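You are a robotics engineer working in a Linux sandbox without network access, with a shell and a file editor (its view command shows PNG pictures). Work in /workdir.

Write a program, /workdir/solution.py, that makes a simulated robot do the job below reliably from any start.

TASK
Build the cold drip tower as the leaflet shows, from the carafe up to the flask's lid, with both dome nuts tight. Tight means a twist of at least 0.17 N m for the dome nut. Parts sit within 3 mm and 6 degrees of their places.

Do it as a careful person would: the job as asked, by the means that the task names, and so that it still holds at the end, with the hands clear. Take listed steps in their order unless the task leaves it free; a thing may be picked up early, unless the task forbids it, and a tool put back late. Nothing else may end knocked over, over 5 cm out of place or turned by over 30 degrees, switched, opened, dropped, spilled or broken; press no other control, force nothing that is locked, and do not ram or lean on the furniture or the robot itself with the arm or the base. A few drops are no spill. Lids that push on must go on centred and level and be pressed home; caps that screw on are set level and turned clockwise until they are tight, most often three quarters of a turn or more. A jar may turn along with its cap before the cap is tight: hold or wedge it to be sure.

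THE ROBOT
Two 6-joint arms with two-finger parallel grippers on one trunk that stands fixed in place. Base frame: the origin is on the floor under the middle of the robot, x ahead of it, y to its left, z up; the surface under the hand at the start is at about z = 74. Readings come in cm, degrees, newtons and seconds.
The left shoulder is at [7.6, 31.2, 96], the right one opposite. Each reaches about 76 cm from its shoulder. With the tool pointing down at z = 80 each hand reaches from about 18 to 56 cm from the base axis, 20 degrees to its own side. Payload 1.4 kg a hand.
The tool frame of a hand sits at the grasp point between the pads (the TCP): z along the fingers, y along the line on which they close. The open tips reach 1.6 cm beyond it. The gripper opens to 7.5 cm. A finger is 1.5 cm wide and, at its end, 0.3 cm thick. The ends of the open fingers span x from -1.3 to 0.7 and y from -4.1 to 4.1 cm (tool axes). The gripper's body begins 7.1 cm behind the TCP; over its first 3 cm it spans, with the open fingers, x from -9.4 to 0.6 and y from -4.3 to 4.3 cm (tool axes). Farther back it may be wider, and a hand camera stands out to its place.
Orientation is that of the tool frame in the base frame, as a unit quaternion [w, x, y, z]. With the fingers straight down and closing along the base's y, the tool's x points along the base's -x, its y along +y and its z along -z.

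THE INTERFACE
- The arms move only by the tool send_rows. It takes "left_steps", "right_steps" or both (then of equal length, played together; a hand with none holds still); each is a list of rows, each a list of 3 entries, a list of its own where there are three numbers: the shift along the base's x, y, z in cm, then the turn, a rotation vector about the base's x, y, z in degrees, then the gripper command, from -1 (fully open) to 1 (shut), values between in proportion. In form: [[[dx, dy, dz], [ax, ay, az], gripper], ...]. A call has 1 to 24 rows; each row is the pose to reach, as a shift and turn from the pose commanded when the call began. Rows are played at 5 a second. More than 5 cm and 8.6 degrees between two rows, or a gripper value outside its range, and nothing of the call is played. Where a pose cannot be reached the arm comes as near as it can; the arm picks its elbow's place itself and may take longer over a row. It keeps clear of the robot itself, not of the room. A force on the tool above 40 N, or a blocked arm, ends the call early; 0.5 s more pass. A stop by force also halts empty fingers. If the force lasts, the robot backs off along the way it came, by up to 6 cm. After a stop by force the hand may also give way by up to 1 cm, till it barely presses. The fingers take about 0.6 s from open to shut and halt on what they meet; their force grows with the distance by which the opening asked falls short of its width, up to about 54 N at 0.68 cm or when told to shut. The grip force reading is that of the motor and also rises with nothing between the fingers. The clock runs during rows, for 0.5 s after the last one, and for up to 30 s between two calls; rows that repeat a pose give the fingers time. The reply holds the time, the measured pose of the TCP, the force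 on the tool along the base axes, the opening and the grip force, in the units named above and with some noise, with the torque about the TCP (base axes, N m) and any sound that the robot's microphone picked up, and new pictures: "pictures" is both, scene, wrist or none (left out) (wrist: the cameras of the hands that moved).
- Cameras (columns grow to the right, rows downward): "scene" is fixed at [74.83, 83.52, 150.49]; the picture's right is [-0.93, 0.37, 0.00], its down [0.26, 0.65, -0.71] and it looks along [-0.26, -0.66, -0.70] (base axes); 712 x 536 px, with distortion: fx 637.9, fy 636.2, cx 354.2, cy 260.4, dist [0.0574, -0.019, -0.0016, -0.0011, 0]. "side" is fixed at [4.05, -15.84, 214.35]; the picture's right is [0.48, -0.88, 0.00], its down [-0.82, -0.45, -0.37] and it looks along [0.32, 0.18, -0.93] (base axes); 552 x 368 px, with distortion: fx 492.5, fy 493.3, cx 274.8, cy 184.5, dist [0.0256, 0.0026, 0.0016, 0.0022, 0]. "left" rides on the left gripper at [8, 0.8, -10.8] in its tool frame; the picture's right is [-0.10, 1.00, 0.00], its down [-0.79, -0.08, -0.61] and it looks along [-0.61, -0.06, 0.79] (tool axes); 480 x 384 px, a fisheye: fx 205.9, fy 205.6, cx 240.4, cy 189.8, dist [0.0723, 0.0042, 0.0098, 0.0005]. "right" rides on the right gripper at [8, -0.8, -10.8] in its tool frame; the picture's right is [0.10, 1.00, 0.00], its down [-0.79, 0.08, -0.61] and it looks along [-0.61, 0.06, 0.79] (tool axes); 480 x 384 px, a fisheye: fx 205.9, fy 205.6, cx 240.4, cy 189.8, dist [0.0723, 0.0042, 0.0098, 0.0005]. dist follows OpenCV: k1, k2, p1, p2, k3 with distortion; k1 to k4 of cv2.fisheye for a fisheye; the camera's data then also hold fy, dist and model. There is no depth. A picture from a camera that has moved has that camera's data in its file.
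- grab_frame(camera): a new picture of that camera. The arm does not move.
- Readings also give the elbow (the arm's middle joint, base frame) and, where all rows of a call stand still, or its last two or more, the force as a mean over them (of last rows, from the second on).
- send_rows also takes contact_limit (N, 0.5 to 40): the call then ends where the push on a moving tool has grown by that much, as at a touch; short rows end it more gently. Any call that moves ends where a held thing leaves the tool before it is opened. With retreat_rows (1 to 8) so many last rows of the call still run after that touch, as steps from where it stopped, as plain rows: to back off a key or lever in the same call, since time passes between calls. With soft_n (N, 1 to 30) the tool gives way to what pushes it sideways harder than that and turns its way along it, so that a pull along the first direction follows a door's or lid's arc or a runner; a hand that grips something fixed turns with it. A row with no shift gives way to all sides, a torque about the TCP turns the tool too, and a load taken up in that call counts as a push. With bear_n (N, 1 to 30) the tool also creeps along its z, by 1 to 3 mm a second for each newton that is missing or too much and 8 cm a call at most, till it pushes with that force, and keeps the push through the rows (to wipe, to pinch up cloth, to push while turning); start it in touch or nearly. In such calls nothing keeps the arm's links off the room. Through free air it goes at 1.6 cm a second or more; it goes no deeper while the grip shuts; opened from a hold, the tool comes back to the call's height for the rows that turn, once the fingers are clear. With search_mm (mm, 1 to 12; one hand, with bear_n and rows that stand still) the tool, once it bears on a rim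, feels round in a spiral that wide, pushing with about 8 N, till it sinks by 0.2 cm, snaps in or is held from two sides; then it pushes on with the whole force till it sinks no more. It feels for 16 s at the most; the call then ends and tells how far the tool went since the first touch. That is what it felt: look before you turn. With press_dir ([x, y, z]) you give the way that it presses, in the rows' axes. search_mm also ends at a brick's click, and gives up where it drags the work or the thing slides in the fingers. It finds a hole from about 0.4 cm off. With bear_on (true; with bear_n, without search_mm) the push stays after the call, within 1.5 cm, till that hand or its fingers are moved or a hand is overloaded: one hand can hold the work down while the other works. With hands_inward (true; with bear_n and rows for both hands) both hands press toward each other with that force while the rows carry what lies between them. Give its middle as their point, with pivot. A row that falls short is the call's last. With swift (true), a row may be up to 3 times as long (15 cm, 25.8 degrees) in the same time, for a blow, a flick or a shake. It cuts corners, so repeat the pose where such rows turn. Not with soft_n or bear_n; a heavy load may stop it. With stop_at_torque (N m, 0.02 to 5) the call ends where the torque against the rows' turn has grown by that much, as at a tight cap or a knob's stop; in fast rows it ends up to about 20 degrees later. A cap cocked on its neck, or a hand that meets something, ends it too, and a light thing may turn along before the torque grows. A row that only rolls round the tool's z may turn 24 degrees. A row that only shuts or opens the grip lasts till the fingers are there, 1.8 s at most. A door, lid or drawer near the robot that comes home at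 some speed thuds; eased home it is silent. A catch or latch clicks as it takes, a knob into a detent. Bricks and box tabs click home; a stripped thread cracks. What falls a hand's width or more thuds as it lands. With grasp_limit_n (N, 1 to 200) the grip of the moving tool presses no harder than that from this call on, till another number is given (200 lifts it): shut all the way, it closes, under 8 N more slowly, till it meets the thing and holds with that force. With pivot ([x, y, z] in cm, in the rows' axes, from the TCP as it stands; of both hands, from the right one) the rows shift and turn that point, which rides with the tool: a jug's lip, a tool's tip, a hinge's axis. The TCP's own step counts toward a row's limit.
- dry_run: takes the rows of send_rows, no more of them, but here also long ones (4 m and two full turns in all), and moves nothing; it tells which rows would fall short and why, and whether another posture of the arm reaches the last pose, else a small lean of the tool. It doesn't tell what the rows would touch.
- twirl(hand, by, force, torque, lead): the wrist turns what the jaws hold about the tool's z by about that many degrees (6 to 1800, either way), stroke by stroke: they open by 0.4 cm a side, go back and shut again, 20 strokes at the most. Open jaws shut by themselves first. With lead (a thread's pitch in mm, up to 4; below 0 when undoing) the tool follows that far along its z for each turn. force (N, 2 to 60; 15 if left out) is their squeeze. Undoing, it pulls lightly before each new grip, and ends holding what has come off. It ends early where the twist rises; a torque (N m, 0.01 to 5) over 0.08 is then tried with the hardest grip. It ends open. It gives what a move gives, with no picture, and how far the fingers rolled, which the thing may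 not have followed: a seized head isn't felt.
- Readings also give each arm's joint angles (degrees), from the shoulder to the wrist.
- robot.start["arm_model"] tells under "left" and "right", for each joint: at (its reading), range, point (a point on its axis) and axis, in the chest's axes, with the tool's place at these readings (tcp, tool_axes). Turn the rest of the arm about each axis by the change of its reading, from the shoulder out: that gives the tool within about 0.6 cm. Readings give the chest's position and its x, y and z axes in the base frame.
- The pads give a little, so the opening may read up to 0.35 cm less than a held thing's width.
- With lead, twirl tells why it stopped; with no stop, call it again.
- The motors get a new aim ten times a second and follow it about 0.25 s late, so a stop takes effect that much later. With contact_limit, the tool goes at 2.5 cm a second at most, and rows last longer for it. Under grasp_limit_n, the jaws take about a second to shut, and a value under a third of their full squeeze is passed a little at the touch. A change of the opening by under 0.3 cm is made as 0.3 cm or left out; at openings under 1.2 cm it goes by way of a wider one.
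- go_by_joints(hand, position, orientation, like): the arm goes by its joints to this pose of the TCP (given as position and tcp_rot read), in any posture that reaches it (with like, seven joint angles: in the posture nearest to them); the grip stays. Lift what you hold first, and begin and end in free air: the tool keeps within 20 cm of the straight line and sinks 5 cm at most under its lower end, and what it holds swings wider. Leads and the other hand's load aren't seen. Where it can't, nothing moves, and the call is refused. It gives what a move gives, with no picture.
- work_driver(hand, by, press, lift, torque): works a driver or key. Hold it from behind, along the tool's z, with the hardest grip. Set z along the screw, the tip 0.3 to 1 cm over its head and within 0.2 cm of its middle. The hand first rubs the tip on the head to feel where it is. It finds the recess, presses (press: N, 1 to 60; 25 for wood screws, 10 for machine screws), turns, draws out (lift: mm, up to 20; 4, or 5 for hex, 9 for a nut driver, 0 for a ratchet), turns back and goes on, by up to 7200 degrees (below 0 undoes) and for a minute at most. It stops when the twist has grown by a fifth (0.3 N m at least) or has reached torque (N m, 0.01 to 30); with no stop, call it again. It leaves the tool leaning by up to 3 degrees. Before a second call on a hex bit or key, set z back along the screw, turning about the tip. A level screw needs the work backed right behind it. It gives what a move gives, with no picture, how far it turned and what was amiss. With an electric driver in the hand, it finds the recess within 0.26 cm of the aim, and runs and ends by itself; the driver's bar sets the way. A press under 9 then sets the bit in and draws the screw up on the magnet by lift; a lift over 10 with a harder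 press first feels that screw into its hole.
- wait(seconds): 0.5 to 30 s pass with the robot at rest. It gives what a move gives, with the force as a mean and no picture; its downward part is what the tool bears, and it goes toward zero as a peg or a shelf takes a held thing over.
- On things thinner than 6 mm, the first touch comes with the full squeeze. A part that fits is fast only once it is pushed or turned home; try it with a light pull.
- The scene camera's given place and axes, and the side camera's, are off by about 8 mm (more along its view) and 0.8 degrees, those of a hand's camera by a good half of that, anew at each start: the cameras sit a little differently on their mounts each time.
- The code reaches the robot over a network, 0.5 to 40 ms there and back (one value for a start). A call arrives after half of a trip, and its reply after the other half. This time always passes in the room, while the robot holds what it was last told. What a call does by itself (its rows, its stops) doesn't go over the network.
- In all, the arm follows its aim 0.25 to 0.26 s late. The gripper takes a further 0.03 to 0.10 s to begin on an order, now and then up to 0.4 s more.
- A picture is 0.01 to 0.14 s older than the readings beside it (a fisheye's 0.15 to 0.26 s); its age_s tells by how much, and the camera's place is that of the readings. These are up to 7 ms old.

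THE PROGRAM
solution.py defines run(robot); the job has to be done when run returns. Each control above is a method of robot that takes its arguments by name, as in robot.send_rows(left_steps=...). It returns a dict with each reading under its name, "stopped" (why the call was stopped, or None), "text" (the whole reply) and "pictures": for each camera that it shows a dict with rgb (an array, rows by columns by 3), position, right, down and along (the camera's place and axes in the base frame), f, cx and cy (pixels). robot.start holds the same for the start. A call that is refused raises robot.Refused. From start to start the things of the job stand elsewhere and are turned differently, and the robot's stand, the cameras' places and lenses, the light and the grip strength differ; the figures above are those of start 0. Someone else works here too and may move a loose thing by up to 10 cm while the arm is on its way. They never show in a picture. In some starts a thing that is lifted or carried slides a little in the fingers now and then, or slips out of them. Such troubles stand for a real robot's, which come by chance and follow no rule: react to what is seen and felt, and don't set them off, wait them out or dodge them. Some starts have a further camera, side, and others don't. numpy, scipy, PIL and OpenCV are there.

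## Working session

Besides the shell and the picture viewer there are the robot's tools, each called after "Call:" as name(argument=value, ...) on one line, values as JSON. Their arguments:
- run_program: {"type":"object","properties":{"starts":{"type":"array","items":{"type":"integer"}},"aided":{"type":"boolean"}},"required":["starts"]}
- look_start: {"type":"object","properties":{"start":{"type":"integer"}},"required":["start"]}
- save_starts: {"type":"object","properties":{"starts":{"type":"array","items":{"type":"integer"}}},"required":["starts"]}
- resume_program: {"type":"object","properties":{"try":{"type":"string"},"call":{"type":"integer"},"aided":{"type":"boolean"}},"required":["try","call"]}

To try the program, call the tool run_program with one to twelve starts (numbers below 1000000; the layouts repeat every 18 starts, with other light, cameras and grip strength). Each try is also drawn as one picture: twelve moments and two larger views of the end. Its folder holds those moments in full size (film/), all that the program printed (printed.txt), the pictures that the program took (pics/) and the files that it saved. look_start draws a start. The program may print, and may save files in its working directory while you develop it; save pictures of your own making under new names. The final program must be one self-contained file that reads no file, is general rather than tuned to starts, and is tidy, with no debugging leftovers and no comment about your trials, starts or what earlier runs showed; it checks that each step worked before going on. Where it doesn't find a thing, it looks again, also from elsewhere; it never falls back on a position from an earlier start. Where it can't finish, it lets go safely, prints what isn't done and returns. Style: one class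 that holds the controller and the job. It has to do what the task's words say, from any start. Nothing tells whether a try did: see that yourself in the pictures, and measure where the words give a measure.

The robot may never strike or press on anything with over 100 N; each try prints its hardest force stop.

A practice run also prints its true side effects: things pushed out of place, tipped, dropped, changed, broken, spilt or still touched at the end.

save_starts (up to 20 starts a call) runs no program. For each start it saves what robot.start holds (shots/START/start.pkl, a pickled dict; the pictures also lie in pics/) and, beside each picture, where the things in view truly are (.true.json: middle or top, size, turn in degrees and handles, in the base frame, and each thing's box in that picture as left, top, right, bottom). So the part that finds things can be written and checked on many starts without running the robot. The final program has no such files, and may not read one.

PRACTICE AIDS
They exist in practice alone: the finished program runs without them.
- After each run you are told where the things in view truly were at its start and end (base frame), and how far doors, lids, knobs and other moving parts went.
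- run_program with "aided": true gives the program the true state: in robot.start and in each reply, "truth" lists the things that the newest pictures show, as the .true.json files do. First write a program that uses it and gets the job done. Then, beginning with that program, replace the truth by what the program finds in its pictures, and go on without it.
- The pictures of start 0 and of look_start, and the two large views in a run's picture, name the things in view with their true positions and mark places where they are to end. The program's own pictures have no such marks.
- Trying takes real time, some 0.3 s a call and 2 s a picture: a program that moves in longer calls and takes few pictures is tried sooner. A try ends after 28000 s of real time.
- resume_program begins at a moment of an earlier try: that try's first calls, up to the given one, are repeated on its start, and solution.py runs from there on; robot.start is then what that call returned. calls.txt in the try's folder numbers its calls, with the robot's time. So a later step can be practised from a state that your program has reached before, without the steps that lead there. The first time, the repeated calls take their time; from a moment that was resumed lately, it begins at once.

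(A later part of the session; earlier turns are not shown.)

```bash
cd /workdir; sed -n 681,990p dev/job.py; cat dev/debug.py
```

```text
                for newtons in np.linspace(0, force, 2 + int(force / 2))]
        ramp = list(itertools.takewhile(lambda A: posture(side, A) and posture(side, A).margin > 1, ramp))
        self.play({side: steps_through([self.command[side]] + ramp + ramp[-1:] * 3 + ramp[::-2], 2.0, 4)})

    def press_home(self, side, seal, step):
        """Presses the seal home with the fingertips: first across its middle, then on the side that stays high."""
        force = 13.0
        for _ in range(8):
            before, slope = self.height(seal, step), (step.support.T[:3, 2] - seal.T[:3, 2]) * [1, 1, 0]
            lean = np.degrees(norm(slope))
            if before < 0.2 and lean < 3.5:
                return
            offset, gap = (1.7 * unit(slope), 0.0) if lean > 4 or lean > 2 and before < 0.6 else (np.zeros(3), 3.0)
            point = apply(seal.T, seal.shape.height * UP + offset @ seal.T[:3, :3])
            comfort, T = pressing_pose(side, point, gap, force, self.obstacles(None, seal))
            if comfort < 0:
                break
            self.watch(side, [T, raised(T, 3), leaning_on(side, T, -force * UP)], point, seal.shape.radius)
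            self.travel(side, raised(T, 1.5), gap)
            self.inspect(side, seal, step.support)
            self.settle(side, raised(T, 0.5), 0.12, 0.3)
            lead = self.lag(side)
            self.press(side, raised(T, -before / 2), force, lead)
            self.approach(side, raised(T, 2.0), lead)
            seal.T = twisted(seal.T, self.misfit(seal, place_of(step)) / 2)
            self.loosen(seal, spread_of(0.1, 0.1 + before / 2, 5))
            self.inspect(side, seal, step.support)
            force = min(force + (2 if before - self.height(seal, step) > 0.5 else 5), HARDEST_PRESS)
        raise RuntimeError('the seal does not go home')

    def swing_round(self, side, nut, step, tilt, azimuth, push, **options):
        """Swings the hand round a nut to this azimuth, bearing down with this force, once the fingers have opened or shut."""
        place, begin = raised(place_of(step), self.height(nut, step)), [azimuth_of(self.tool(side)), 180 - lean_of(self.tool(side))]
        angles = np.linspace(begin, [azimuth, tilt], 2 + int(norm(np.subtract(begin, [azimuth, tilt])) / 19))
        goals = [turning_pose(place, *pair) for pair in angles[1:]]
        rows = [twisted(self.aim(side, raised(T, SAG)), give(side, T, -push * UP)) for T in goals]
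        self.drive({side: [self.command[side]] + rows + rows[-1:]}, swift=True, **options)

    def screw(self, side, nut, step):
        """Turns a nut down stroke by stroke, until it takes more than the twist that is asked for."""
        stroke = widest_stroke(side, place_of(step), self.obstacles(None, nut))
        self.make_way(side, [turning_pose(place_of(step), a, stroke.tilt) for a in np.linspace(stroke.first, stroke.last, 7)])
        tilt, twists, idle = 180 - lean_of(self.tool(side)), [], []
        for _ in range(3600 // max(stroke.span, 60)):
            begin, low = azimuth_of(self.tool(side)), self.height(nut, step) < 0.25
            self.fingers[side] = 1.0
            for azimuth in np.linspace(begin, stroke.last, 2 + int(low * abs(begin - stroke.last) / 38))[1:]:
                self.swing_round(side, nut, step, tilt, azimuth, 1.5, grasp_limit_n=200 if low else nut.how.squeeze)
                (twists if low else idle).append(self.reply[side + '_torque'][2])
                self.note_stroke(side, nut, step, None)
                if np.median(([0] * 3 + twists)[-3:]) - np.median(idle or [0.05]) > NUT_TORQUE + 0.05:
                    return
            self.hand_over(nut, None)
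            self.fingers[side], tilt = 1 - 2 * nut.how.opened / OPEN, stroke.tilt
            self.swing_round(side, nut, step, tilt, stroke.first, 0)
            self.loosen(nut, spread_of(0.03, 0.06, 0.5))
            if self.look(side, step.support, nut).seen[1] is False:
                nut.doubted = True
                raise RuntimeError('the nut has come off its rod')
            self.settle(side, turning_pose(raised(place_of(step), self.height(nut, step)), stroke.first, tilt), 0.2, 0.2)
        raise RuntimeError('the nut does not get tight')

    def let_go(self, side, thing):
        self.hand_over(thing, None)
        for _ in range(3):
            if abs(self.gap(side) - thing.how.released) > 0.4:
                self.set_fingers(side, thing.how.released)
        self.glide(side, leaving(thing, thing.how, self.tool(side)), 2.0)

    def check_seat(self, side, thing, step):
        """Looks at a thing that has been let go, to see that it is over its place."""
        thing.T = twisted(thing.T, self.misfit(thing, raised(place_of(step), step.short * (thing.name == 'seal'))) / 2)
        window = spread_of(0.12, 0.15 + abs(self.height(thing, step)) / 2, 1.5, 0 if thing.shape.round else 1)
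        self.loosen(thing, window)
        seen = [self.sight(self.look(camera, step.support, without=thing), thing, window) for camera in (side, OTHER[side])]
        miss = self.misfit(thing, place_of(step))
        thing.doubted = True not in seen and not within(thing, step.support)
        if thing.doubted or norm(miss[:2]) > 0.4 or norm(miss[3:]) > (12 if thing.name == 'seal' else 5):
            raise RuntimeError(f'the {thing.name} does not sit in its place')

    def in_seat(self, step):
        """The part that stands in the seat of this step, if one does."""
        for thing in self.things:
            miss = self.misfit(thing, place_of(step))
            unfinished = step.short + 0.4 if thing.name in ('nut', 'seal') else 0.3
            if thing.name == step.name and not thing.holder and norm(miss[:2]) < 0.4 and -unfinished <= miss[2] < 0.6:
                return thing if norm(miss[3:]) < (15 if thing.name == 'seal' else 5) else None
        return None

    def add_part(self, step):
        """Does one step of the leaflet, or what is left of it."""
        thing = self.in_seat(step)
        if thing is None:
            thing = self.fetch(step)
            side = thing.holder
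            self.seat(side, thing, step)
        else:
            side = min(sides_for(step, self.obstacles(None, thing)), key=lambda side: norm(self.tool(side)[:3, 3] - thing.T[:3, 3]))
        if thing.name == 'nut':
            if not thing.holder:
                self.reach_nut(side, thing, step)
            self.screw(side, thing, step)
        if thing.holder or thing.name == 'nut':
            self.let_go(side, thing)
            self.check_seat(side, thing, step)
        if thing.name == 'seal':
            self.press_home(side, thing, step)
        if self.height(thing, step) > 0.3:
            thing.doubted = True
            raise RuntimeError(f'the {thing.name} is not down in its place')
        self.tower.append(thing)

    def reach_nut(self, side, nut, step):
        """Brings the open fingers round a nut that sits on its rod."""
        stroke = widest_stroke(side, place_of(step), self.obstacles(None, nut))
        T = turning_pose(nut.T, stroke.first, stroke.tilt)
        nut.how = HANDLING['nut']
        self.make_way(side, [T, raised(T, 4)])
        self.travel(side, raised(T, 3.5), nut.how.opened)
        self.look(side, step.support, nut)
        self.settle(side, turning_pose(nut.T, stroke.first, stroke.tilt), 0.2, 0.2)

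    # ------------------------------------------------------------ setting things right

    def find_again(self, thing):
        """Looks for a thing that may have moved: where it was, then round there, then all over the table."""
        side, spot = nearer_side(thing.T[:3, 3]), thing.T[:3, 3]
        window = spread_of(0.8, 0.8, 10, 5) if spot[2] > TABLE + 1 else spread_of(0.8, 0.2, 4, 5)
        self.loosen(thing, window)
        view = self.survey_from(side, spot, 0, without=thing)
        if view and self.sight(view, thing, window) and thing.share > SURE_SHARE:
            thing.doubted = False
            return
        self.forget(thing)
        self.search(spot, view)

    def find_tower(self):
        """Finds the base anew, and takes what is built on it along."""
        base = self.tower[0]
        for swerve, side in itertools.product((0, 30, -30), SIDES):
            view = self.survey_from(side, base.T[:3, 3], swerve, height=32)
            loose = [thing for thing in self.things if not among(thing, self.tower)]
            self.things = list(loose)
            if view:
                self.find(view, ['base'], base.T[:3, 3], 15)
            found, self.things = self.things[len(loose):], loose + self.tower
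            if found:
                motion = twisted(base.T, self.misfit(base, found[0].T)) @ inverse(base.T)
                for thing in self.tower:
                    thing.T, thing.doubted = motion @ thing.T, False
                self.loosen_tower(0.4, 1.5)
                self.sight(view, base)
                return
        raise RuntimeError('cannot find the base')

    def lose(self, side, thing):
        """Frees a thing that has slid or fallen out of the fingers, and expects it right below them."""
        self.hand_over(thing, None)
        self.set_fingers(side, thing.how.opened)
        step = next_step(self.tower)
        floor = place_of(step)[2, 3] if norm(self.misfit(thing, place_of(step))[:2]) < 1.5 else TABLE + TRAY_FLOOR
        thing.T[2, 3], thing.doubted = min(floor, thing.T[2, 3]), True

    def recover(self):
        """Lets go of what is not properly held, and finds again what has left its known place."""
        for side in SIDES:
            thing = self.held(side)
            if thing and not self.holding(side):
                self.lose(side, thing)
            elif thing and thing.doubted:
                self.loosen(thing, SLIP)
                thing.doubted = not self.look(side, thing).seen[0]
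        if self.tower[0].doubted:
            self.find_tower()
        for _ in range(2):
            for thing in [thing for thing in self.things if thing.doubted and not thing.holder and not among(thing, self.tower)]:
                self.find_again(thing)
            self.search(self.tower[0].T[:3, 3])

    def persist(self, task, *arguments):
        """Does a task; after each trouble it takes stock and goes at it again."""
        for attempt in range(7):
            try:
                self.recover()
                return task(*arguments)
            except (RuntimeError, self.robot.Refused) as trouble:
                self.note(trouble)
                last = trouble
        raise RuntimeError(last)

    def note(self, trouble):
        print('Trying again:', trouble)

    # ------------------------------------------------------------ bringing the base within reach

    def move_base(self):
        """Slides the base by its rods to where the hands can reach all of the tower. False if it is best left where it stands."""
        base = self.tower[0]
        choice = choose_site(base, [thing for thing in self.things if thing is not base], self.trays, self.scene)
        if choice is None:
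            return False
        site, holds = choice
        self.make_way('left', [backed(rod_pose('left', base.T, holds['left']), distance) for distance in (0, 5)])
        for side in SIDES:
            self.travel(side, backed(rod_pose(side, base.T, holds[side]), 4), ROD_OPENING)
        for distance, side in itertools.product((1.0, 0.0), SIDES):
            if self.look(side, base).seen[0] is False:
                base.doubted = True
                raise RuntimeError('the base is not where it was')
            self.settle(side, backed(rod_pose(side, base.T, holds[side]), distance), 0.2, 0.5)
        try:
            self.set_both_fingers(0, grasp_limit_n=200)
            if not all(0.3 < self.gap(side) < 1.9 for side in SIDES):
                raise RuntimeError('the fingers missed the rods')
            self.slide(base, site, holds)
        finally:
            base.doubted = True
            self.set_both_fingers(ROD_OPENING)
            self.drive({side: eased_steps([T, raised(backed(T, 4), 1)], 2.0) for side, T in self.command.items()})
        return True

    def set_both_fingers(self, gap, **options):
        self.fingers = dict.fromkeys(SIDES, 1 - 2 * gap / OPEN)
        self.drive({side: [self.command[side]] * 3 for side in SIDES}, **options)

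    def slide(self, base, site, holds):
        """Takes much of the base's weight with both hands, slides it to the site, and lets it down without strain."""
        leads = {side: self.lag(side) for side in SIDES}

        def move(stages):
            self.drive({side: [twisted(leaning_on(side, self.aim(side, rod_pose(side, T, holds[side])), lift * UP), leads[side])
                               for T, lift in stages + stages[-1:]] for side in SIDES})
            rods = [np.array([T[:3, 3] * [1, 1, 0] for T in poses])
                    for poses in zip(*((rod_pose(side, base.T, holds[side]), self.tool(side)) for side in SIDES))]
            (middle, span), (new_middle, new_span) = ((pair.mean(0), pair[0] - pair[1]) for pair in rods)
            base.T = shifted(about(middle, swing(span, new_span)) @ base.T, new_middle - middle)
            self.note_carry(holds)

        move([(base.T, share * BASE_LIFT) for share in (0.25, 0.5, 0.75, 1)])
        move([(T, BASE_LIFT) for T in steps_between(base.T, site, 0.6, 2.5)])
        move([(T, BASE_LIFT) for T in steps_between(site, twisted(site, np.clip(twist_between(base.T, site), -SLIDE_LEAD, SLIDE_LEAD)), 0.5, 2)])
        move([(base.T, share * BASE_LIFT) for share in (1, 0.7, 0.4, 0)])

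    # ------------------------------------------------------------ the whole job

    def calibrate(self, view):
        self.cast[view.side] = table_chroma(view)
        view.tone[..., 1:] -= self.cast[view.side]
        self.mount[view.side] = fit_mount(view, self.mount[view.side], self.gap(view.side))
        view.eye = self.tool(view.side) @ self.mount[view.side]

    def survey(self):
        """Finds the base and the trays from above the rods, then the parts on each tray."""
        self.drive({side: eased_steps([T, pose(tool_axes(0, 25), [*T[:2, 3], 106])], 4.0) for side, T in self.command.items()})
        for count, (x, y, azimuth, tilt) in enumerate(LOOKOUTS):
            goals = {side: pose(tool_axes(azimuth * sign, tilt), [x, 5 + y * sign, 106]) for side, sign in OUTWARD.items()}
            self.drive({side: eased_steps([self.command[side], T], 4.0) + [T] for side, T in goals.items()})
            for side in SIDES:
                view = self.view(side)
                if count == 0:
                    self.calibrate(view)
                for thing in self.things:
                    self.sight(view, thing)
                if self.missing(['base']):
                    self.find(view, ['base'], np.array([50, 6]), 26)
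                if not any(tray.T[1, 3] * OUTWARD[side] > 0 for tray in self.trays):
                    self.find(view, ['tray'], np.array([48, 5 + 30 * OUTWARD[side]]), 24)
            if self.things and len(self.trays) == 2:
                break
        else:
            raise RuntimeError('cannot find the base and the two trays')
        self.tower = self.things[:1]
        self.trays.sort(key=lambda tray: -tray.T[1, 3])
        self.room, self.ridges = room_round(self.trays[1]), ridges_of(self.trays)
        for side, tray, groups in zip(SIDES, self.trays, (KIT[3:7], KIT[:3] + KIT[7:])):
            view = self.survey_from(side, tray.T[:3, 3], 0)
            for group in groups if view else ():
                self.find(view, group, tray.T[:3, 3] + [3, 0, 0], 28 if group[0] == 'shelf' else 20)
            if view:
                self.sight(view, tray)
        self.room, self.ridges = room_round(self.trays[1]), ridges_of(self.trays)
        self.search(self.trays[1].T[:3, 3] + [12, 0, 0])

    def withdraw(self):
        """Stands down whatever is still held, and takes both hands well away from the tower."""
        for side in SIDES:
            try:
                thing = self.held(side)
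                if thing and self.holding(side):
                    scene = self.obstacles(None, thing)
                    steps = steps_aside(thing.name, self.spots(thing)[:30])
                    for step in sorted(steps, key=lambda step: -seat_pose(side, thing, thing.how, thing.grip, step, scene)[0])[:1]:
                        self.stand(thing, step)
                self.rest(side, self.obstacles(side))
            except (RuntimeError, self.robot.Refused) as trouble:
                print(f'The {side} hand stays where it is:', trouble)

    def build(self):
        try:
            self.survey()
            for _ in range(3 * (len(self.tower) == 1)):
                if not self.persist(self.move_base):
                    break
            while len(self.tower) <= len(LEAFLET):
                self.persist(self.add_part, next_step(self.tower))
            print('The tower is built.')
        except (RuntimeError, self.robot.Refused) as trouble:
            print(f'Stopped: {trouble}. Not done:', ', '.join(name for name, *_ in LEAFLET[max(len(self.tower) - 1, 0):]))
        self.withdraw()
# dev wrapper: logs, saves frames and states; uses truth where a detector is missing
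import sys,os,pickle,time,traceback,json
sys.path.insert(0,'/workdir/dev')
from job import *
import dv,world
np.set_printoptions(precision=2,suppress=True,linewidth=200)
class Counting:
    def __init__(s,robot,n=0): s.r=robot; s.n=n; s.start=robot.start; s.Refused=robot.Refused; s.last=None
    def __getattr__(s,k):
        def f(**kw):
            s.n+=1; s.last=getattr(s.r,k)(**kw); return s.last
        return f
KNOWN={'time','stopped','text','pictures','truth','chest position','chest axes'}
class Dev(TowerBuilder):
    nframe=0; truth=None
    def say(s,*a): print(f'[{s.robot.n} {s.reply["time"]:.0f}s]',*a,file=open('log.txt','a'))
    def view(s,side):
        v=super().view(side); r=s.robot.last; s.truth=r.get('truth'); s.lastpic=r['pictures'][side]; s.lastview=v; return v
    def dump(s,tag):
        v=s.lastview; pic=dict(s.lastpic)
        rec=dict(cam=v.side,tag=tag,pic=pic,truth=s.truth,read={k:x for k,x in s.reply.items() if k not in('pictures','text','truth')},eye=s.tool(v.side)@s.mount[v.side],mount=s.mount[v.side],cast=s.cast[v.side],
                 things=[(t.name,t.T.copy(),t.holder) for t in s.things+s.trays],tools={h:s.tool(h) for h in SIDES},call=s.robot.n)
        pickle.dump(rec,open(f'f{s.nframe:03d}.pkl','wb')); s.nframe+=1
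    def true_of(s,t):
        c=[x for x in s.truth or [] if dv.NAMES.get(x['name'])==t.name]
        m=apply(t.T,[0,0,t.shape.height/2])
        return min(c,key=lambda x:norm(m-x['centre'])) if c else None
    def off(s,t):
        x=s.true_of(t)
        if x is None: return ''
        return f'err{apply(t.T,[0,0,t.shape.height/2])-x["centre"]} lean {lean_of(t.T):.1f}/{x["tilt"]}'
    def sight(s,view,thing,window=None,**k):
        import job
        keep=job.fit_thing; out=[]
        job.fit_thing=lambda *a:(out.append(keep(*a)),out[-1])[1]
        try: r=super().sight(view,thing,window,**k)
        finally: job.fit_thing=keep
        s.shares.append(f'{thing.name[:4]}{"*"*bool(thing.holder)}:'+('-' if not out or out[0] is None else f'{out[0].share:.2f}/{out[0].tint:.1f}/{out[0].count:.0f}')+{True:'',False:'!',None:'?'}[r])
        return r
    shares=[]
    def look(s,side,*things,**k):
        s.shares=[]; r=super().look(side,*things,**k)
        s.say(f'  f{s.nframe} look',side[0],' '.join(s.shares),s.off(things[-1]) if things else ''); s.dump('look'); r.dumped=1; s.moved(); return r
    def moved(s):
        known=vars(s).setdefault('seen_at',[])
        for x in s.truth or []:
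            n=dv.NAMES.get(x['name']); c=[t for t in s.things if t.name==n]
            if c and not any(t.holder for t in c) and min(norm(apply(t.T,[0,0,t.shape.height/2])-x['centre']) for t in c)>2 and (n,x['centre']) not in known:
                known.append((n,x['centre'])); s.say('TRUTH elsewhere',n,x['centre'],'tilt',x['tilt'],'yaw',x['yaw'])
    def check_seat(s,side,thing,step):
        s.step=step
        try: return super().check_seat(side,thing,step)
        finally: s.say('  check',s.shares[-1],s.off(thing)); s.dump('check'); s.report(side,thing,step.support)
    def inspect(s,side,thing,support):
        try: super().inspect(side,thing,support)
        finally: s.report(side,thing,support)
    def report(s,side,thing,support):
        a,b=s.true_of(thing),s.true_of(support)
        s.say('   miss',s.misfit(thing,place_of(s.step)),'true',None if not(a and b) else (np.array(a['centre'])-[0,0,a['size'][2]/2]-np.array(b['centre'])+[0,0,b['size'][2]/2]-s.step.support.T[:3,:3]@s.step.offset),a and a['tilt'],'F',s.reply[side+'_contact_force'],'lag',twist_between(s.reading(side),s.command[side])[:3],'gap',s.gap(side))
    def seat(s,side,thing,step): s.say('seat',thing.name); return super().seat(side,thing,step)
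    def stand(s,thing,step): s.say('STAND',thing.name,step.support.T[:3,3],step.leans[1]); return super().stand(thing,step)
    def pick(s,plan):
        thing=plan.thing; T=thing.T@plan.grasp; s.say('pick',thing.name,plan.side,'az %.0f tilt %.0f worst %.1f'%(azimuth_of(T),180-lean_of(T),plan.worst),thing.T[:3,3]); super().pick(plan)
        s.say(' gap',s.gap(plan.side),'grip moved',twist_between(inverse(plan.grasp),thing.grip))
    def note_stroke(s,side,nut,step,cut):
        r=s.reply; x=s.true_of(nut)
        s.say('     stroke az %.0f'%azimuth_of(s.tool(side)),'tq',r[side+'_torque'],'F',r[side+'_contact_force'],'gap',s.gap(side),'grip',r[side+'_gripper_force'],'h %.2f'%s.height(nut,step),x and (x['centre'][2],x['yaw']))
    def note_carry(s,holds):
        if s.aided: s.truth=s.robot.grab_frame(camera='scene').get('truth')
        x=s.true_of(s.tower[0]); s.say(' carry',s.tower[0].T[:3,3],'%.0f'%heading(s.tower[0].T[:3,0]),x and (x['centre'],x['yaw'],x['tilt'],x['foot_top_z'][0]),*[(twist_between(s.tool(h),rod_pose(h,s.tower[0].T,holds[h])),s.reply[h+'_contact_force']) for h in SIDES])
    def note(s,trouble):
        s.say('TROUBLE',repr(trouble),' < '.join(f'{f.name}:{f.lineno}' for f in traceback.extract_tb(trouble.__traceback__)[::-1] if 'debug' not in f.filename))
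        s.ntrouble=getattr(s,'ntrouble',0)+1; s.save(f't{s.ntrouble}')
    def press(s,side,T,force,lead): s.say('  press',force,'tilt %.0f'%(180-lean_of(T)),s.gap(side)); super().press(side,T,force,lead)
    def screw(s,*a):
        if s.skip_nuts: s.say('screw skipped'); a[2].offset[2]+=.65; return
        super().screw(*a); s.say('tight')
    skip_nuts=False
    def wiggle(s,*a): s.say('   wiggle',a[-2:]); super().wiggle(*a)
    def let_go(s,side,thing): s.say('let go'); super().let_go(side,thing)
    def find_again(s,thing): s.say('FIND AGAIN',thing.name,thing.T[:3,3]); super().find_again(thing)
    def lose(s,side,thing): s.say('LOST',thing.name,thing.T[:3,3],'gap',s.gap(side)); super().lose(side,thing)
    def find_tower(s): s.say('FIND TOWER'); super().find_tower(); s.say(s.off(s.tower[0]))
    def take(s,reply):
        super().take(reply)
        for k,v in reply.items():
            if k not in KNOWN and not k.startswith(('left_','right_','stops so','stopped in','head pan')) and 'joints allow' not in k: s.say('REPLY',k,v)
    def play(s,paths,**o):
        c=super().play(paths,**o)
        if c: s.say('CUT',c)
        return c
    def save(s,tag=None):
        st={k:v for k,v in vars(s).items() if k not in('robot','reply','lastview','lastpic')}; st['old_reply']={k:x for k,x in s.reply.items() if k not in('pictures','truth')}
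        pickle.dump((s.robot.n,st),open(f'state_{tag or len(s.tower)-1}.pkl','wb')); s.say('== saved',tag or len(s.tower)-1)
    def add_part(s,step): s.step=step; super().add_part(step); s.save()
    def move_base(s): r=super().move_base(); s.say('base moved',r,s.tower[0].T[:3,3]); s.save(); return r
    def survey(s):
        if not s.tower: super().survey(); s.save('survey')
    def find(s,view,names,*a):
        n=len(s.P); s.shares=[]; super().find(view,names,*a)
        s.say(f'  f{s.nframe} find',view.side[0],names,' '.join(s.shares),' | '.join(f'{t.name} '+(s.off(t) if t.name!='tray' else f'{t.T[:2,3]} {heading(t.T[:3,0]):.0f}') for t in s.things+s.trays if t.slot.start>=n))
        if getattr(view,'dumped',0)==0: s.dump('find'); view.dumped=1
def run(robot,resume=None,action=None):
    R=Counting(robot); b=Dev(R)
    if resume:
        R.n,st=pickle.load(open(resume,'rb')); vars(b).update(st)
        for t in b.things+b.trays:
            t.shape=SHAPES[t.name]; t.doubted=getattr(t,'doubted',False); t.share=getattr(t,'share',0)
            if hasattr(t,'how'): t.how=HANDLING[t.name] if t.how.tilts==HANDLING[t.name].tilts else SHELF_END if t.how.along<0 else t.how
    t=time.time(); b.aided='truth' in robot.start
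    try: (action or Dev.build)(b)
    except Exception as e: traceback.print_exc(file=open('log.txt','a')); print(repr(e),'at part',len(b.tower)); b.save('end')
    if b.aided:
        T=robot.grab_frame(camera='scene').get('truth'); json.dump(T,open('final.json','w'))
    print('parts',len(b.tower)-1,'wall',round(time.time()-t),'cpu',round(time.process_time()))
def offline(path):
    n,st=pickle.load(open(path,'rb')); b=Dev.__new__(Dev); vars(b).update(st); b.reply=st.get('old_reply'); b.robot=Record(n=n)
    for t in b.things+b.trays: t.shape=SHAPES[t.name]
    return b
```

```bash
cd /workdir; cat lg.sh tr.sh go.sh; W=200 ./lg.sh 048_start34 "saved 9" | head -70
```

```text
#!/bin/bash
# lg.sh run [from-pattern] : short log
f=$(ls -d /workdir/runs/${1}*/ | head -1)log.txt
[ -d /workdir/runs/$1 ] && f=/workdir/runs/$1/log.txt
grep -v -e "${X:- look }" -e '^  File' -e '^    ' -e 'joints allow' -e 'head pan' -e 'stops so far' -e 'REPLY stopped' $f | sed -n "/${2:-.}/,\$p" | sed 's/  */ /g; s/\[ /[/g' | cut -c1-${W:-190}
#!/bin/bash
# tr.sh RUN : troubles per start
for d in $(ls -d runs/${1}*); do echo "=== $d"; grep -E "TROUBLE|LOST|TRUTH|REPLY|STAND|FIND T|Traceback|Error" $d/log.txt | grep -v -e 'joints allow' -e 'head pan' -e 'stops so' | sed 's/  */ /g; s/\[ /[/g; s/RuntimeError//; s/; the commanded pose is now the measured one//; s/ < persist:[0-9]*//; s/ < add_part:[0-9]*//' | awk '{k=$0; sub(/^\[[^]]*\] /,"",k); if(k!=p)print; p=k}' | cut -c1-${W:-170} | head -${N:-14}; done
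#!/bin/bash
# usage: go.sh [state.pkl] ['python action body']
cat > /workdir/solution.py <<EOT
import os; os.environ['OMP_NUM_THREADS']=os.environ['OPENBLAS_NUM_THREADS']='1'
import sys; sys.path.insert(0,'/workdir/dev')
import debug
from debug import *
def action(b):
    ${2:-b.build()}
def run(robot): debug.run(robot,'$1',action)
EOT
[365 444s] == saved 9
[365 444s] pick nut right az 61 tilt 6 worst 1.0 [22.4 -16.25 74.39]
[377 466s] gap 2.19 grip moved [0.09 0.01 -0.17 -0.51 0.23 -0.23]
[377 466s] STAND nut [27.64 -34.1 74.45] (0,)
[387 482s] CUT stopped in row 5 (right hand): the held thing left the tool; the commanded pose is now the measured one
[387 482s] TROUBLE RuntimeError('stopped in row 5 (right hand): the held thing left the tool; the commanded pose is now the measured one') drive:333 < approach:343 < stand:591 < fetch:566 < add_part:7
[387 482s] == saved t1
[387 482s] LOST nut [27.86 -34.33 74.48] gap 0.0
[388 484s] FIND AGAIN nut [27.86 -34.33 74.4 ]
[391 489s] pick nut right az 55 tilt 35 worst 1.0 [28.02 -33.84 74.43]
[401 503s] gap 2.32 grip moved [-0.09 0.01 -0.28 0. -2.27 -0.18]
[401 503s] seat nut
[405 511s] miss [1.46 0.5 -4.17 -0.05 -0.78 0. ] true [-1.59 -0.53 4.11] 3 F [-4.2, -3.1, -3.6] lag [0.26 -0.13 0.29] gap 2.32
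[408 513s] miss [0.22 -0.14 -2.18 0.65 -1.39 0. ] true [-0.29 0.07 2.11] 3 F [0.4, -0.1, -0.7] lag [0.22 -0.21 0.45] gap 2.32
[411 514s] miss [0.06 -0.05 -1.54 1.27 -0.98 0. ] true [-0.19 0.07 1.51] 3 F [2.5, 1.7, 1.6] lag [0.19 -0.26 0.79] gap 2.32
[414 515s] miss [-0.06 0.05 -1.68 0.2 0.19 -0. ] true [-0.1 -0.13 1.51] 1 F [4.3, 3.2, 1.3] lag [0.16 -0.18 0.87] gap 2.32
[417 517s] miss [-0.06 -0.07 -0.83 0.39 0.57 -0. ] true [-0.1 -0.04 0.71] 0 F [2.1, 1.6, 0.6] lag [0.1 -0.25 0.46] gap 2.32
[420 519s] miss [-0.08 -0.06 -0.8 0.53 0.89 -0. ] true [-0.1 -0.04 0.71] 0 F [0.5, 1.5, 2.5] lag [0.12 -0.25 0. ] gap 2.3
[423 526s] REPLY right hand out of reach, approached as far as the arm can row 5 (row 5: joint 4 at its end (1 is at the shoulder); short by 0.2 cm and 6.0 degrees)
[423 526s] CUT right hand out of reach, approached as far as the arm can
[423 526s] TROUBLE RuntimeError('right hand out of reach, approached as far as the arm can') drive:333 < swing_round:717 < screw:728 < add_part:782 < persist:865
[423 526s] == saved t2
[423 526s] seat nut
[426 536s] TRUTH elsewhere base [39.6, 2.3, 87.8] tilt 0 yaw 120.0
[426 536s] TRUTH elsewhere carafe [39.6, 2.2, 79.9] tilt 0 yaw 131.0
[426 536s] TRUTH elsewhere collar [39.5, 2.3, 84.4] tilt 0 yaw -60.0
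[426 536s] TRUTH elsewhere shelf [39.6, 2.2, 99.8] tilt 0 yaw 120.0
[426 536s] TRUTH elsewhere shelf [39.7, 2.3, 88.1] tilt 0 yaw 120.0
[426 536s] TRUTH elsewhere spacer [35.7, 9.0, 94.0] tilt 0 yaw -132.0
[426 536s] TRUTH elsewhere spacer [43.5, -4.5, 94.0] tilt 0 yaw 5.0
[426 536s] TRUTH elsewhere beaker [39.7, 2.1, 91.1] tilt 0 yaw -38.0
[426 536s] TRUTH elsewhere filter [39.7, 2.1, 91.4] tilt 0 yaw -120.0
[426 536s] TRUTH elsewhere dish [39.7, 2.2, 94.9] tilt 0 yaw -92.0
[427 536s] miss [1.98 1.46 -3.06 2. -0.64 0. ] true [-1.79 4.06 2.91] 1 F [-1.5, -1.5, -0.6] lag [0.97 0.36 1.83] gap 2.27
[430 538s] miss [0.73 -0.04 -1.65 1.6 0.01 -0. ] true [-0.49 5.56 1.51] 1 F [1.3, 1.9, 1.4] lag [0.74 -0.09 1.07] gap 2.27
[433 539s] miss [0.23 -0.12 -1.58 0.08 0.28 -0. ] true [-0.19 5.76 1.51] 2 F [-3.0, -1.6, -1.3] lag [0.97 -0.22 1.38] gap 2.27
[436 541s] miss [-0.23 -0.03 -1.73 -0.8 0.26 0. ] true [0.31 5.66 1.71] 2 F [-2.0, -1.4, -1.8] lag [0.72 -0.23 1.3 ] gap 2.27
[439 542s] miss [-0.05 -0.11 -1.7 -0.47 0.22 0. ] true [0.31 5.56 1.61] 2 F [5.5, 4.7, 3.2] lag [0.68 -0.3 1.17] gap 2.27
[442 543s] miss [0.02 0.11 -1.31 0.06 -0.18 0. ] true [0.21 5.36 1.31] 1 F [-5.0, -5.7, -5.3] lag [0.73 -0.2 1.47] gap 2.27
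[445 545s] miss [-0.04 0.05 -0.35 -0.04 -0.32 0. ] true [0.21 5.46 0.31] 1 F [2.8, 1.6, 0.4] lag [0.67 -0.14 1.62] gap 2.27
[448 552s] REPLY right hand out of reach, approached as far as the arm can row 5 (row 5: joint 4 at its end (1 is at the shoulder); short by 0.3 cm and 16.0 degrees)
[448 552s] CUT right hand out of reach, approached as far as the arm can
[448 552s] TROUBLE RuntimeError('right hand out of reach, approached as far as the arm can') drive:333 < swing_round:717 < screw:728 < add_part:782 < persist:865
[448 552s] == saved t3
[448 552s] seat nut
[451 560s] TRUTH elsewhere carafe [39.6, 2.3, 79.9] tilt 0 yaw 132.0
[451 560s] TRUTH elsewhere shelf [39.6, 2.3, 99.8] tilt 0 yaw 120.0
[451 560s] TRUTH elsewhere shelf [39.6, 2.3, 88.1] tilt 0 yaw 120.0
[451 560s] TRUTH elsewhere spacer [35.7, 9.0, 93.9] tilt 0 yaw -130.0
[451 560s] TRUTH elsewhere spacer [43.5, -4.5, 93.9] tilt 0 yaw 3.0
[451 560s] TRUTH elsewhere beaker [39.6, 2.2, 91.1] tilt 0 yaw -47.0
[451 560s] TRUTH elsewhere filter [39.6, 2.4, 91.4] tilt 0 yaw -136.0
[451 560s] TRUTH elsewhere dish [39.7, 2.3, 94.9] tilt 0 yaw -106.0
[452 560s] miss [1.9 0.96 -2.87 2.07 1.68 -0. ] true [-1.89 4.76 2.8 ] 3 F [-1.7, -1.1, -1.8] lag [1.15 0.13 1.43] gap 2.27
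[455 562s] miss [1.04 0.34 -1.11 3.33 0.82 -0. ] true [-0.99 5.46 1.1 ] 4 F [-5.7, -5.0, -4.9] lag [1.11 0.25 1.65] gap 2.27
[458 563s] miss [0.03 -0.17 -2.13 -0.31 0.71 0. ] true [0.01 5.86 2.1 ] 0 F [-0.1, 0.7, 0.4] lag [1.16 0.11 1.37] gap 2.27
[461 564s] miss [0.04 -0.01 -1.65 0.08 -0.1 0. ] true [0.11 5.66 1.6 ] 1 F [2.0, 1.1, 0.0] lag [1.2 0.11 1.42] gap 2.27
[464 566s] miss [-0.08 -0.03 0.18 0.92 -0.96 0. ] true [0.21 5.66 -0.3 ] 2 F [2.5, 2.2, 0.9] lag [1.09 0.06 2.1 ] gap 2.27
[467 572s] stroke az 10 tq [0.01, -0.03, 0.03] F [-3.0, -2.4, -3.0] gap 2.24 grip 55.4 h -1.65 (101.3, -3.0)
[468 573s] REPLY right hand out of reach, approached as far as the arm can row 3 (row 3: joint 4 at its end (1 is at the shoulder); short by 0.3 cm and 14.0 degrees)
[468 573s] CUT right hand out of reach, approached as far as the arm can
[468 573s] TROUBLE RuntimeError('right hand out of reach, approached as far as the arm can') drive:333 < swing_round:717 < screw:728 < add_part:782 < persist:865
[468 573s] == saved t4
[468 573s] seat nut
[469 578s] REPLY heard thud, thud
[472 582s] miss [2.67 1.47 -2.37 4.22 1.73 -0. ] true None None F [-2.0, -2.0, -3.6] lag [1.84 0.49 2.05] gap 2.24
[472 582s] TROUBLE RuntimeError('the base is not to be seen where it should be') inspect:630 < seat:636 < add_part:776 < persist:865
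[472 582s] == saved t5
[472 582s] FIND TOWER
[474 585s] f236 find l ['base'] 
```

```bash
cd /workdir; W=260 ./lg.sh 048_start31 | head -30; grep -n carry runs/047_start13/log.txt | cut -c1-260
```

```text
[3 4s] f0 find l ['base'] base:0.86/0.7/190 base err[-0.21 -0.73 -0. ] lean 0.0/0
[3 4s] f1 find l ['tray'] tray:0.96/0.9/64 tray [53.38 40.85] 87
[4 4s] f1 find r ['tray'] tray:0.80/0.7/63 tray [54.52 -17.63] 87
[6 10s] f3 find l ['flask', 'beaker', 'carafe'] flas:0.89/0.7/77 beak:0.93/0.8/76 cara:0.96/0.9/40 flask err[0.09 0.22 0.05] lean 0.1/0 | beaker err[0.12 0.23 -0. ] lean 0.0/0 | carafe err[0.37 0.33 -0.03] lean 0.1/0
[6 10s] f3 find l ['dish', 'collar', 'filter'] dish:1.00/1.0/61 coll:1.00/1.0/53 filt:0.96/1.0/50 dish err[0.1 0.26 0.05] lean 0.0/0 | collar err[0.25 0.35 -0.01] lean 0.0/0 | filter err[0.16 0.3 0.04] lean 0.2/0
[6 10s] f3 find l ['seal'] seal:1.00/1.0/52 seal err[0.11 0.35 0.03] lean 0.0/0
[6 10s] f3 find l ['lid'] lid:0.79/1.0/89 lid err[0.07 0.3 0.04] lean 0.1/0
[8 15s] f4 find r ['shelf', 'shelf'] shel:0.86/0.9/144 shel:0.89/0.9/103 shelf err[0.16 0.27 0. ] lean 3.3/3 | shelf err[0.28 0.19 -0.1 ] lean 6.9/6
[8 15s] f4 find r ['spacer', 'spacer'] spac:0.96/0.8/56 spac:0.81/0.8/64 spacer err[0.26 0.37 0.05] lean 0.1/0 | spacer err[0.73 0.11 0.05] lean 0.1/0
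[8 15s] f4 find r ['valve'] valv:0.93/1.0/60 valve err[0.26 0.25 -0.01] lean 0.1/0
[8 15s] f4 find r ['nut', 'nut'] nut:1.00/0.8/44 nut:1.00/0.9/43 nut err[0.22 0.33 -0.02] lean 0.0/0 | nut err[0.23 0.23 -0.02] lean 0.0/0
[8 15s] == saved survey
[21 47s] CUT stopped in row 5 (right hand): the arm was blocked; the commanded pose is now the measured one
[23 50s] TROUBLE RuntimeError('stopped in row 5 (right hand): the arm was blocked; the commanded pose is now the measured one') drive:333 < move:911 < slide:919 < move_base:895 < persist:865
[23 50s] == saved t1
[23 50s] FIND TOWER
[26 53s] f9 find l ['base'] base:0.88/0.8/200 base err[0.21 0.34 0. ] lean 0.0/0
[26 53s] err[0.21 0.33 0. ] lean 0.0/0
[39 81s] CUT stopped in row 5 (right hand): the arm was blocked; the commanded pose is now the measured one
[41 84s] TROUBLE RuntimeError('stopped in row 5 (right hand): the arm was blocked; the commanded pose is now the measured one') drive:333 < move:911 < slide:919 < move_base:895 < persist:865
[41 84s] == saved t2
[41 84s] FIND TOWER
[44 87s] f14 find l ['base'] base:0.90/0.8/199 base err[0.22 0.36 0. ] lean 0.0/0
[44 87s] err[0.23 0.35 0. ] lean 0.0/0
[58 115s] CUT stopped in row 5 (right hand): the arm was blocked; the commanded pose is now the measured one
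[60 118s] TROUBLE RuntimeError('stopped in row 5 (right hand): the arm was blocked; the commanded pose is now the measured one') drive:333 < move:911 < slide:919 < move_base:895 < persist:865
[60 118s] == saved t3
[60 118s] FIND TOWER
[63 122s] f19 find l ['base'] base:0.93/0.8/199 base err[0.17 0.37 0. ] lean 0.0/0
[63 122s] err[0.17 0.37 0. ] lean 0.0/0
23:[25 43s]  carry [51.41 12.41 74.04] 92 ([50.9, 12.1, 87.8], 92.0, 0, 74.0) (array([-0.  ,  0.1 , -0.49,  0.14,  0.56, -0.08]), [1.1, 1.4, -5.8]) (array([ 0.  , -0.1 , -0.35,  0.09,  0.59, -0.02]), [-4.2, -3.2, -4.5])
24:[27 46s]  carry [44.98  9.15 74.04] 90 ([45.0, 8.8, 88.2], 90.0, 3, 73.9) (array([-0.01,  0.25, -0.92,  0.41,  2.42,  0.16]), [1.9, -0.1, -3.2]) (array([-0.02, -0.27, -0.77, -0.24,  2.95, -0.26]), [4.6, 3.9, -8.7])
25:[29 48s]  carry [43.96  8.88 74.04] 91 ([43.9, 8.5, 88.1], 90.0, 3, 73.9) (array([-0.  ,  0.23, -0.81,  0.39,  2.12,  0.13]), [2.2, -0.8, -4.0]) (array([ 0.  , -0.24, -0.74, -0.09,  2.98, -0.45]), [4.4, 3.6, -8.8])
26:[31 49s]  carry [44.23  8.92 74.04] 90 ([44.1, 8.6, 88.0], 90.0, 2, 74.0) (array([ 0.  ,  0.06, -0.53,  0.45,  1.37, -0.  ]), [-1.3, -0.8, 0.2]) (array([ 0.  , -0.06, -0.37,  0.02,  1.98, -0.26]), [2.0, 2.8, -0.9])
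```

```bash
cd /workdir; ls runs/048_start31 | grep -v '^f[0-9]' | head -30; sed -n 17,23p runs/048_start31/calls.txt | cut -c1-600; echo; sed -n 23,27p runs/047_start13/calls.txt | cut -c1-600; grep -l "blocked" runs/*/log.txt; grep -h -n "blocked" runs/*/log.txt | grep CUT | cut -c1-120 | head -40
```

```text
calls.txt
film
film.png
final.json
log.txt
pics
printed.txt
solution.py
state_survey.pkl
state_t1.pkl
state_t2.pkl
state_t3.pkl
state_t4.pkl
state_t5.pkl
state_t6.pkl
state_t7.pkl
17 41.8 s send_rows
18 41.9 s grab_frame
19 43.1 s send_rows
20 44.6 s send_rows
21 46.7 s send_rows
22 48.2 s send_rows
23 49.5 s send_rows

23 41.2 s send_rows
24 42.8 s send_rows
25 42.8 s grab_frame
26 46.4 s send_rows
27 46.4 s grab_frame
runs/014_start4/log.txt
runs/039_start11/log.txt
runs/039_start3/log.txt
runs/040_start3/log.txt
runs/048_start31/log.txt
37:[20 36s] CUT stopped in row 7 (left hand): the arm was blocked; the commanded pose is now the measured one
81:[39 70s] CUT stopped in row 7 (left hand): the arm was blocked; the commanded pose is now the measured one
123:[57 102s] CUT stopped in row 7 (left hand): the arm was blocked; the commanded pose is now the measured one
167:[76 139s] CUT stopped in row 7 (left hand): the arm was blocked; the commanded pose is now the measured one
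211:[95 175s] CUT stopped in row 7 (left hand): the arm was blocked; the commanded pose is now the measured one
255:[114 212s] CUT stopped in row 7 (left hand): the arm was blocked; the commanded pose is now the measured one
297:[132 247s] CUT stopped in row 7 (left hand): the arm was blocked; the commanded pose is now the measured one
37:[20 36s] CUT stopped in row 7 (left hand): the arm was blocked; the commanded pose is now the measured one
83:[40 66s] CUT stopped in row 7 (right hand): the arm was blocked; the commanded pose is now the measured one
125:[58 94s] CUT stopped in row 7 (right hand): the arm was blocked; the commanded pose is now the measured one
167:[76 121s] CUT stopped in row 7 (left hand): the arm was blocked; the commanded pose is now the measured one
209:[94 148s] CUT stopped in row 7 (right hand): the arm was blocked; the commanded pose is now the measured one
251:[112 176s] CUT stopped in row 7 (right hand): the arm was blocked; the commanded pose is now the measured one
293:[130 203s] CUT stopped in row 7 (right hand): the arm was blocked; the commanded pose is now the measured one
28:[34 41s] CUT stopped in row 3 (left hand): the arm was blocked; the commanded pose is now the measured one
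19:[21 47s] CUT stopped in row 5 (right hand): the arm was blocked; the commanded pose is now the measured one
30:[39 81s] CUT stopped in row 5 (right hand): the arm was blocked; the commanded pose is now the measured one
41:[58 115s] CUT stopped in row 5 (right hand): the arm was blocked; the commanded pose is now the measured one
52:[76 149s] CUT stopped in row 5 (right hand): the arm was blocked; the commanded pose is now the measured one
63:[94 183s] CUT stopped in row 5 (right hand): the arm was blocked; the commanded pose is now the measured one
74:[112 216s] CUT stopped in row 5 (right hand): the arm was blocked; the commanded pose is now the measured one
85:[130 250s] CUT stopped in row 5 (right hand): the arm was blocked; the commanded pose is now the measured one
```

```bash
cd /workdir; cat dev/site3.py; cat dev/edit.py; cat dev/show.py; cat dev/dv.py
```

```text
from world import *
from multiprocessing import Pool
def sc(room,tr): 
    R=ridges_of(tr)
    return lambda balls: Record(balls=np.vstack([balls,R]),room=room,errors={h:np.zeros(18) for h in SHOULDERS})
def f(s):
    B,tr=layout(s); room=room_round(tr[1]); base=[b for b in B if b.name=='base'][0]; t=time.time(); parts=[b for b in B if b is not base]; S=sc(room,tr)
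    out=f'{s:2d} {site_comfort(base.T,parts,S):4.2f} {base.T[:2,3]} {heading(base.T[:3,0]):.0f}'
    c=choose_site(base,parts,tr,S)
    if c: base.T=c[0]; out+=f' -> {site_comfort(base.T,parts,S):4.2f} {base.T[:2,3]} {heading(base.T[:3,0]):.0f} '
    out+=' %.0fs\n   '%(time.time()-t); tower=[base]; vac=[]
    while len(tower)<16:
        step=next_step(tower); c=[b for b in B if b.name==step.name and not among(b,tower)]
        def scene(b): return S(balls_of([o for o in B if o is not b]))
        sides=sides_for(step,scene(c[0])); P=[plan_transfer(grasps_on(b,[HANDLING[b.name]],sides,scene(b)),step,scene(b)) for b in c]; k=int(np.argmax([p.score for p in P])); p=P[k]; b=c[k]
        def show(p): return f'{p.side[0]}{180-lean_of(p.grasp):.0f}:{p.worst:.1f}' if p.worst>0 else '--'
        out+=f' {step.name[:2]} {show(p)}'
        if p.worst<.7:
            r=plan_relay(grasps_on(b,makeshifts(b.name),SIDES,scene(b)),spots_for(b,[o for o in B if o is not b],tr,vac),sides,step,scene(b))
            out+=f' [RELAY {show(r)} {"END" if r.aside and r.how is SHELF_END else ""} {r.aside and r.aside.support.T[:2,3].round()}]'
        vac.append((b.name,b.T)); b.T=place_of(step); tower.append(b)
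    return out+' %.0fs'%(time.time()-t)
if __name__=='__main__':
    with Pool(2) as P: print('\n'.join(P.map(f,list(map(int,sys.argv[1:])) or range(18),1)))
def sub(path,pairs):
    s=open(path).read()
    for a,b in pairs:
        assert s.count(a)==1,(path,a,s.count(a))
        s=s.replace(a,b)
    open(path,'w').write(s)
def swap(path,start,end,new):
    s=open(path).read(); assert s.count(start)==1,(start,s.count(start)); i=s.index(start); j=s.index(end,i+1)
    open(path,'w').write(s[:i]+new+s[j:])
# show.py run name half frames...   : patches round a thing with the estimated outlines (top row: bare)
from dv import *
import glob
def frame(run,i):
    d=sorted(glob.glob(f'/workdir/runs/{run}*'))[0]; f=pickle.load(open(f'{d}/f{i:03d}.pkl','rb'))
    v=make_view(f['pic'],f['eye'],f['cast']); v.side=f['cam']; v.f_=f
    v.B=[body(n,T) for n,T,h in f['things'] if n!='tray']
    for b,(n,T,h) in zip(v.B,[t for t in f['things'] if t[0]!='tray']): b.holder=h
    v.H=[Record(T=T,shape=hand_shape(h,round(float(np.clip(f['read'][h+'_finger_gap'],0,7.5)),1))) for h,T in f['tools'].items()]
    return v
if __name__=='__main__':
    run,name,half=sys.argv[1],sys.argv[2],float(sys.argv[3]); cols=[]
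    ids=list(map(int,sys.argv[4:])); n=min(440,1760//len(ids))
    for i in ids:
        v=frame(run,i)
        if name=='all':
            cols.append(overlay(v,v.B,2 if len(ids)<3 else 1,others=v.B+v.H,flip=True)); continue
        b=max([b for b in v.B if b.name==name.rstrip('-')],key=lambda b:b.T[2,3]*(-1 if name[-1]=='-' else 1))
        a=patch(v,b,half,b.shape.height/2,n,dots=False); c=patch(v,b,half,b.shape.height/2,n,others=v.B+v.H)
        cv2.putText(a,f'f{i} {v.side}',(3,14),0,.5,(255,255,0)); cols.append(np.vstack([a,c]))
    if name=='all' and len(cols)>3:
        cols+=[cols[0]*0]*(-len(cols)%3); cols=[np.vstack([np.hstack(cols[k:k+3]) for k in range(0,len(cols),3)])]
    cv2.imwrite('/workdir/v/s.png',np.hstack(cols)[...,::-1])
# dev helpers for vision
import sys,pickle,json,time,glob
sys.path.insert(0,'/workdir/dev')
from vision import *
from sheet import load,sheet,bright
np.set_printoptions(precision=2,suppress=True,linewidth=180)
NAMES={'drip tower base':'base','small carafe':'carafe','drip collar':'collar','tower shelf':'shelf','spacer tube':'spacer','grounds beaker':'beaker','stem filter':'filter','spreader dish':'dish','drip valve':'valve','flask seal':'seal','water flask':'flask','flask lid':'lid','dome nut':'nut'}
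def read_pose(r,h):
    q=r[h+'_tcp_rot']; return pose(Rotation.from_quat([q[1],q[2],q[3],q[0]]).as_matrix(),r[h+'_position'])
def nominal_mount(h):
    s=1 if h=='left' else -1
    R=np.array([[-0.0995*s,0.995,0],[-0.7882,-0.0788*s,-0.6103],[-0.6073,-0.0607*s,0.7922]]).T
    u,_,vt=np.linalg.svd(R); return pose(u@vt,[8,0.8*s,-10.8])
def truth_bodies(truth):
    B=[]
    for t in [t for t in truth if t['name'] in NAMES]:
        b=body(NAMES[t['name']],pose(yaw(t['yaw']),np.array(t['centre'])-[0,0,t['size'][2]/2])); b.tilt=t['tilt']
        if t['tilt']==0: b.T[2,3]=t['foot_top_z'][0]
        B.append(b)
    return B
def frame_view(f,mount=None,cast=(0,0)):
    h=f['cam']; T=read_pose(f['read'],h); M=inverse(T)@camera_pose(f['pic'])
    v=make_view(f['pic'],T@(M if mount is None else mount),cast); v.read=T; v.hand=h; v.given=M; v.gap=f['read'][h+'_finger_gap']
    v.mount=M if mount is None else mount
    return v
def hand_body(v): return Record(name='hand',T=v.eye@inverse(v.mount),shape=hand_shape(v.hand,round(v.gap,1)))
def start_frames(s):
    d=pickle.load(open(f'/workdir/shots/{s}/start.pkl','rb'))
    tr={}
    for c in ('scene','side','left','right'):
        try:
            for t in json.load(open(f'/workdir/shots/{s}/pics/000_{c}.true.json'))['things']: tr[(t['name'],tuple(t['centre']))]=t
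        except FileNotFoundError: pass
    return [dict(cam=h,pic=d['pictures'][h],read=d,truth=list(tr.values())) for h in ('left','right')]
def overlay(v,bodies,sc=2,gain=None,others=None,crop=None,flip=False):
    g=gain or 150/np.percentile(v.rgb,80)
    im=cv2.resize(np.clip(v.rgb*g,0,255).astype(np.uint8),None,fx=sc,fy=sc,interpolation=cv2.INTER_CUBIC)
    for b in bodies:
        ol=seen_outline(v,b,[o for o in (bodies if others is None else others) if o is not b])
        if not len(ol[0]): continue
        e=project(v,b.T,ol)
        o,c=find_edges(v,e,2)
        for uv,oo,cc in zip(e.uv,o,c):
            p=np.round(((uv+.5)*sc-.5)*16).astype(int)
            cv2.circle(im,tuple(int(x) for x in p),int(8+2*sc),(0,255,0) if abs(oo)<1 and cc>.25 else (255,0,255),-1,cv2.LINE_AA,4)
    if crop is not None:
        (x,y),r=crop; im=cv2.getRectSubPix(im,(int(2*r*sc),int(2*r*sc)),(float((x+.5)*sc-.5),float((y+.5)*sc-.5)))
    return im[::-1,::-1].copy() if flip else im
def locate_cam(v,B,sp=np.array([.35,.35,.35,3,3,3])):
    """camera pose from true bodies: fits the whole scene as one outline in the tool's frame"""
    tool=v.eye@inverse(v.mount); hb=hand_body(v); eye0=v.eye.copy()
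    O=pose(None,tool[:3,3])
    def ol(T):
        M=T@inverse(O); cols=[]
        Bs=[Record(name=b.name,T=M@b.T,shape=b.shape) for b in B]
        for b,b0 in zip(Bs,B):
            o=seen_outline(v,b,[x for x in Bs if x is not b]+[hb]); L=inverse(O)@b0.T
            cols.append([apply(L,o[0]),o[1]@L[:3,:3].T,o[2]@L[:3,:3].T,o[3],o[4]])
        return [np.concatenate(c) for c in zip(*cols)]
    r=fit(v,O,np.diag(sp**2),ol)
    if r is None: return None
    v.eye=O@inverse(r.T)@eye0
    return r
def upright(v,T,half,zc,n=440,gamma=.7):
    """pinhole patch of a body, its axis upright; returns image and projector"""
    c=apply(T,[0,0,zc]); eye=v.eye[:3,3]; D=norm(c-eye); d=(c-eye)/D
    r=unit(np.cross(d,T[:3,2])); dn=np.cross(d,r); g=(np.arange(n)-(n-1)/2)*2*half/n
    uv=pixels(v,c+g[None,:,None]*r+g[:,None,None]*dn).astype(np.float32)
    im=cv2.remap(v.rgb,uv[...,0],uv[...,1],cv2.INTER_CUBIC); im=np.clip(im/np.percentile(im,99),0,1)**gamma*255
    def to(W):
        Q=np.asarray(W,float)-eye
        return np.stack([Q@r,Q@dn],-1)/(Q@d)[...,None]*D*n/(2*half)+(n-1)/2
    return im.astype(np.uint8),to
def patch(v,b,half,zc,n=440,others=(),dots=True):
    im,to=upright(v,b.T,half,zc,n)
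    if dots:
        ol=seen_outline(v,b,[o for o in others if o is not b])
        if len(ol[0]):
            e=project(v,b.T,ol)
            o,c=find_edges(v,e,2)
            for p,oo,cc in zip(to(e.points),o,c): cv2.circle(im,tuple(int(a) for a in np.round(p*16)),22,(0,255,0) if abs(oo)<.6 and cc>.25 else (255,0,255),-1,cv2.LINE_AA,4)
    return im
def find_mount(f):
    v=frame_view(f); return fit_mount(v,nominal_mount(f['cam']),v.gap),1
def mounts(s): return {f['cam']:find_mount(f)[0] for f in start_frames(s)}
def located(sel=lambda run,i,s:True,cast=None):
    for run,i,s,eye,M in pickle.load(open('/workdir/dev/frames.pkl','rb')):
        if not sel(run,i,s): continue
        f=load(run,i); v=frame_view(f,M,cast_of(run,s,f['cam'])); v.eye=eye; v.B=truth_bodies(f['truth']); v.key=(run,i); v.start=s; v.frame=f
        yield v
@lru_cache(None)
def cast_of(run,s,h):
    f=start_frames(s)[h=='right'] if s<18 else load(run,int(h=='right'))
    return tuple(table_chroma(frame_view(f)))
```

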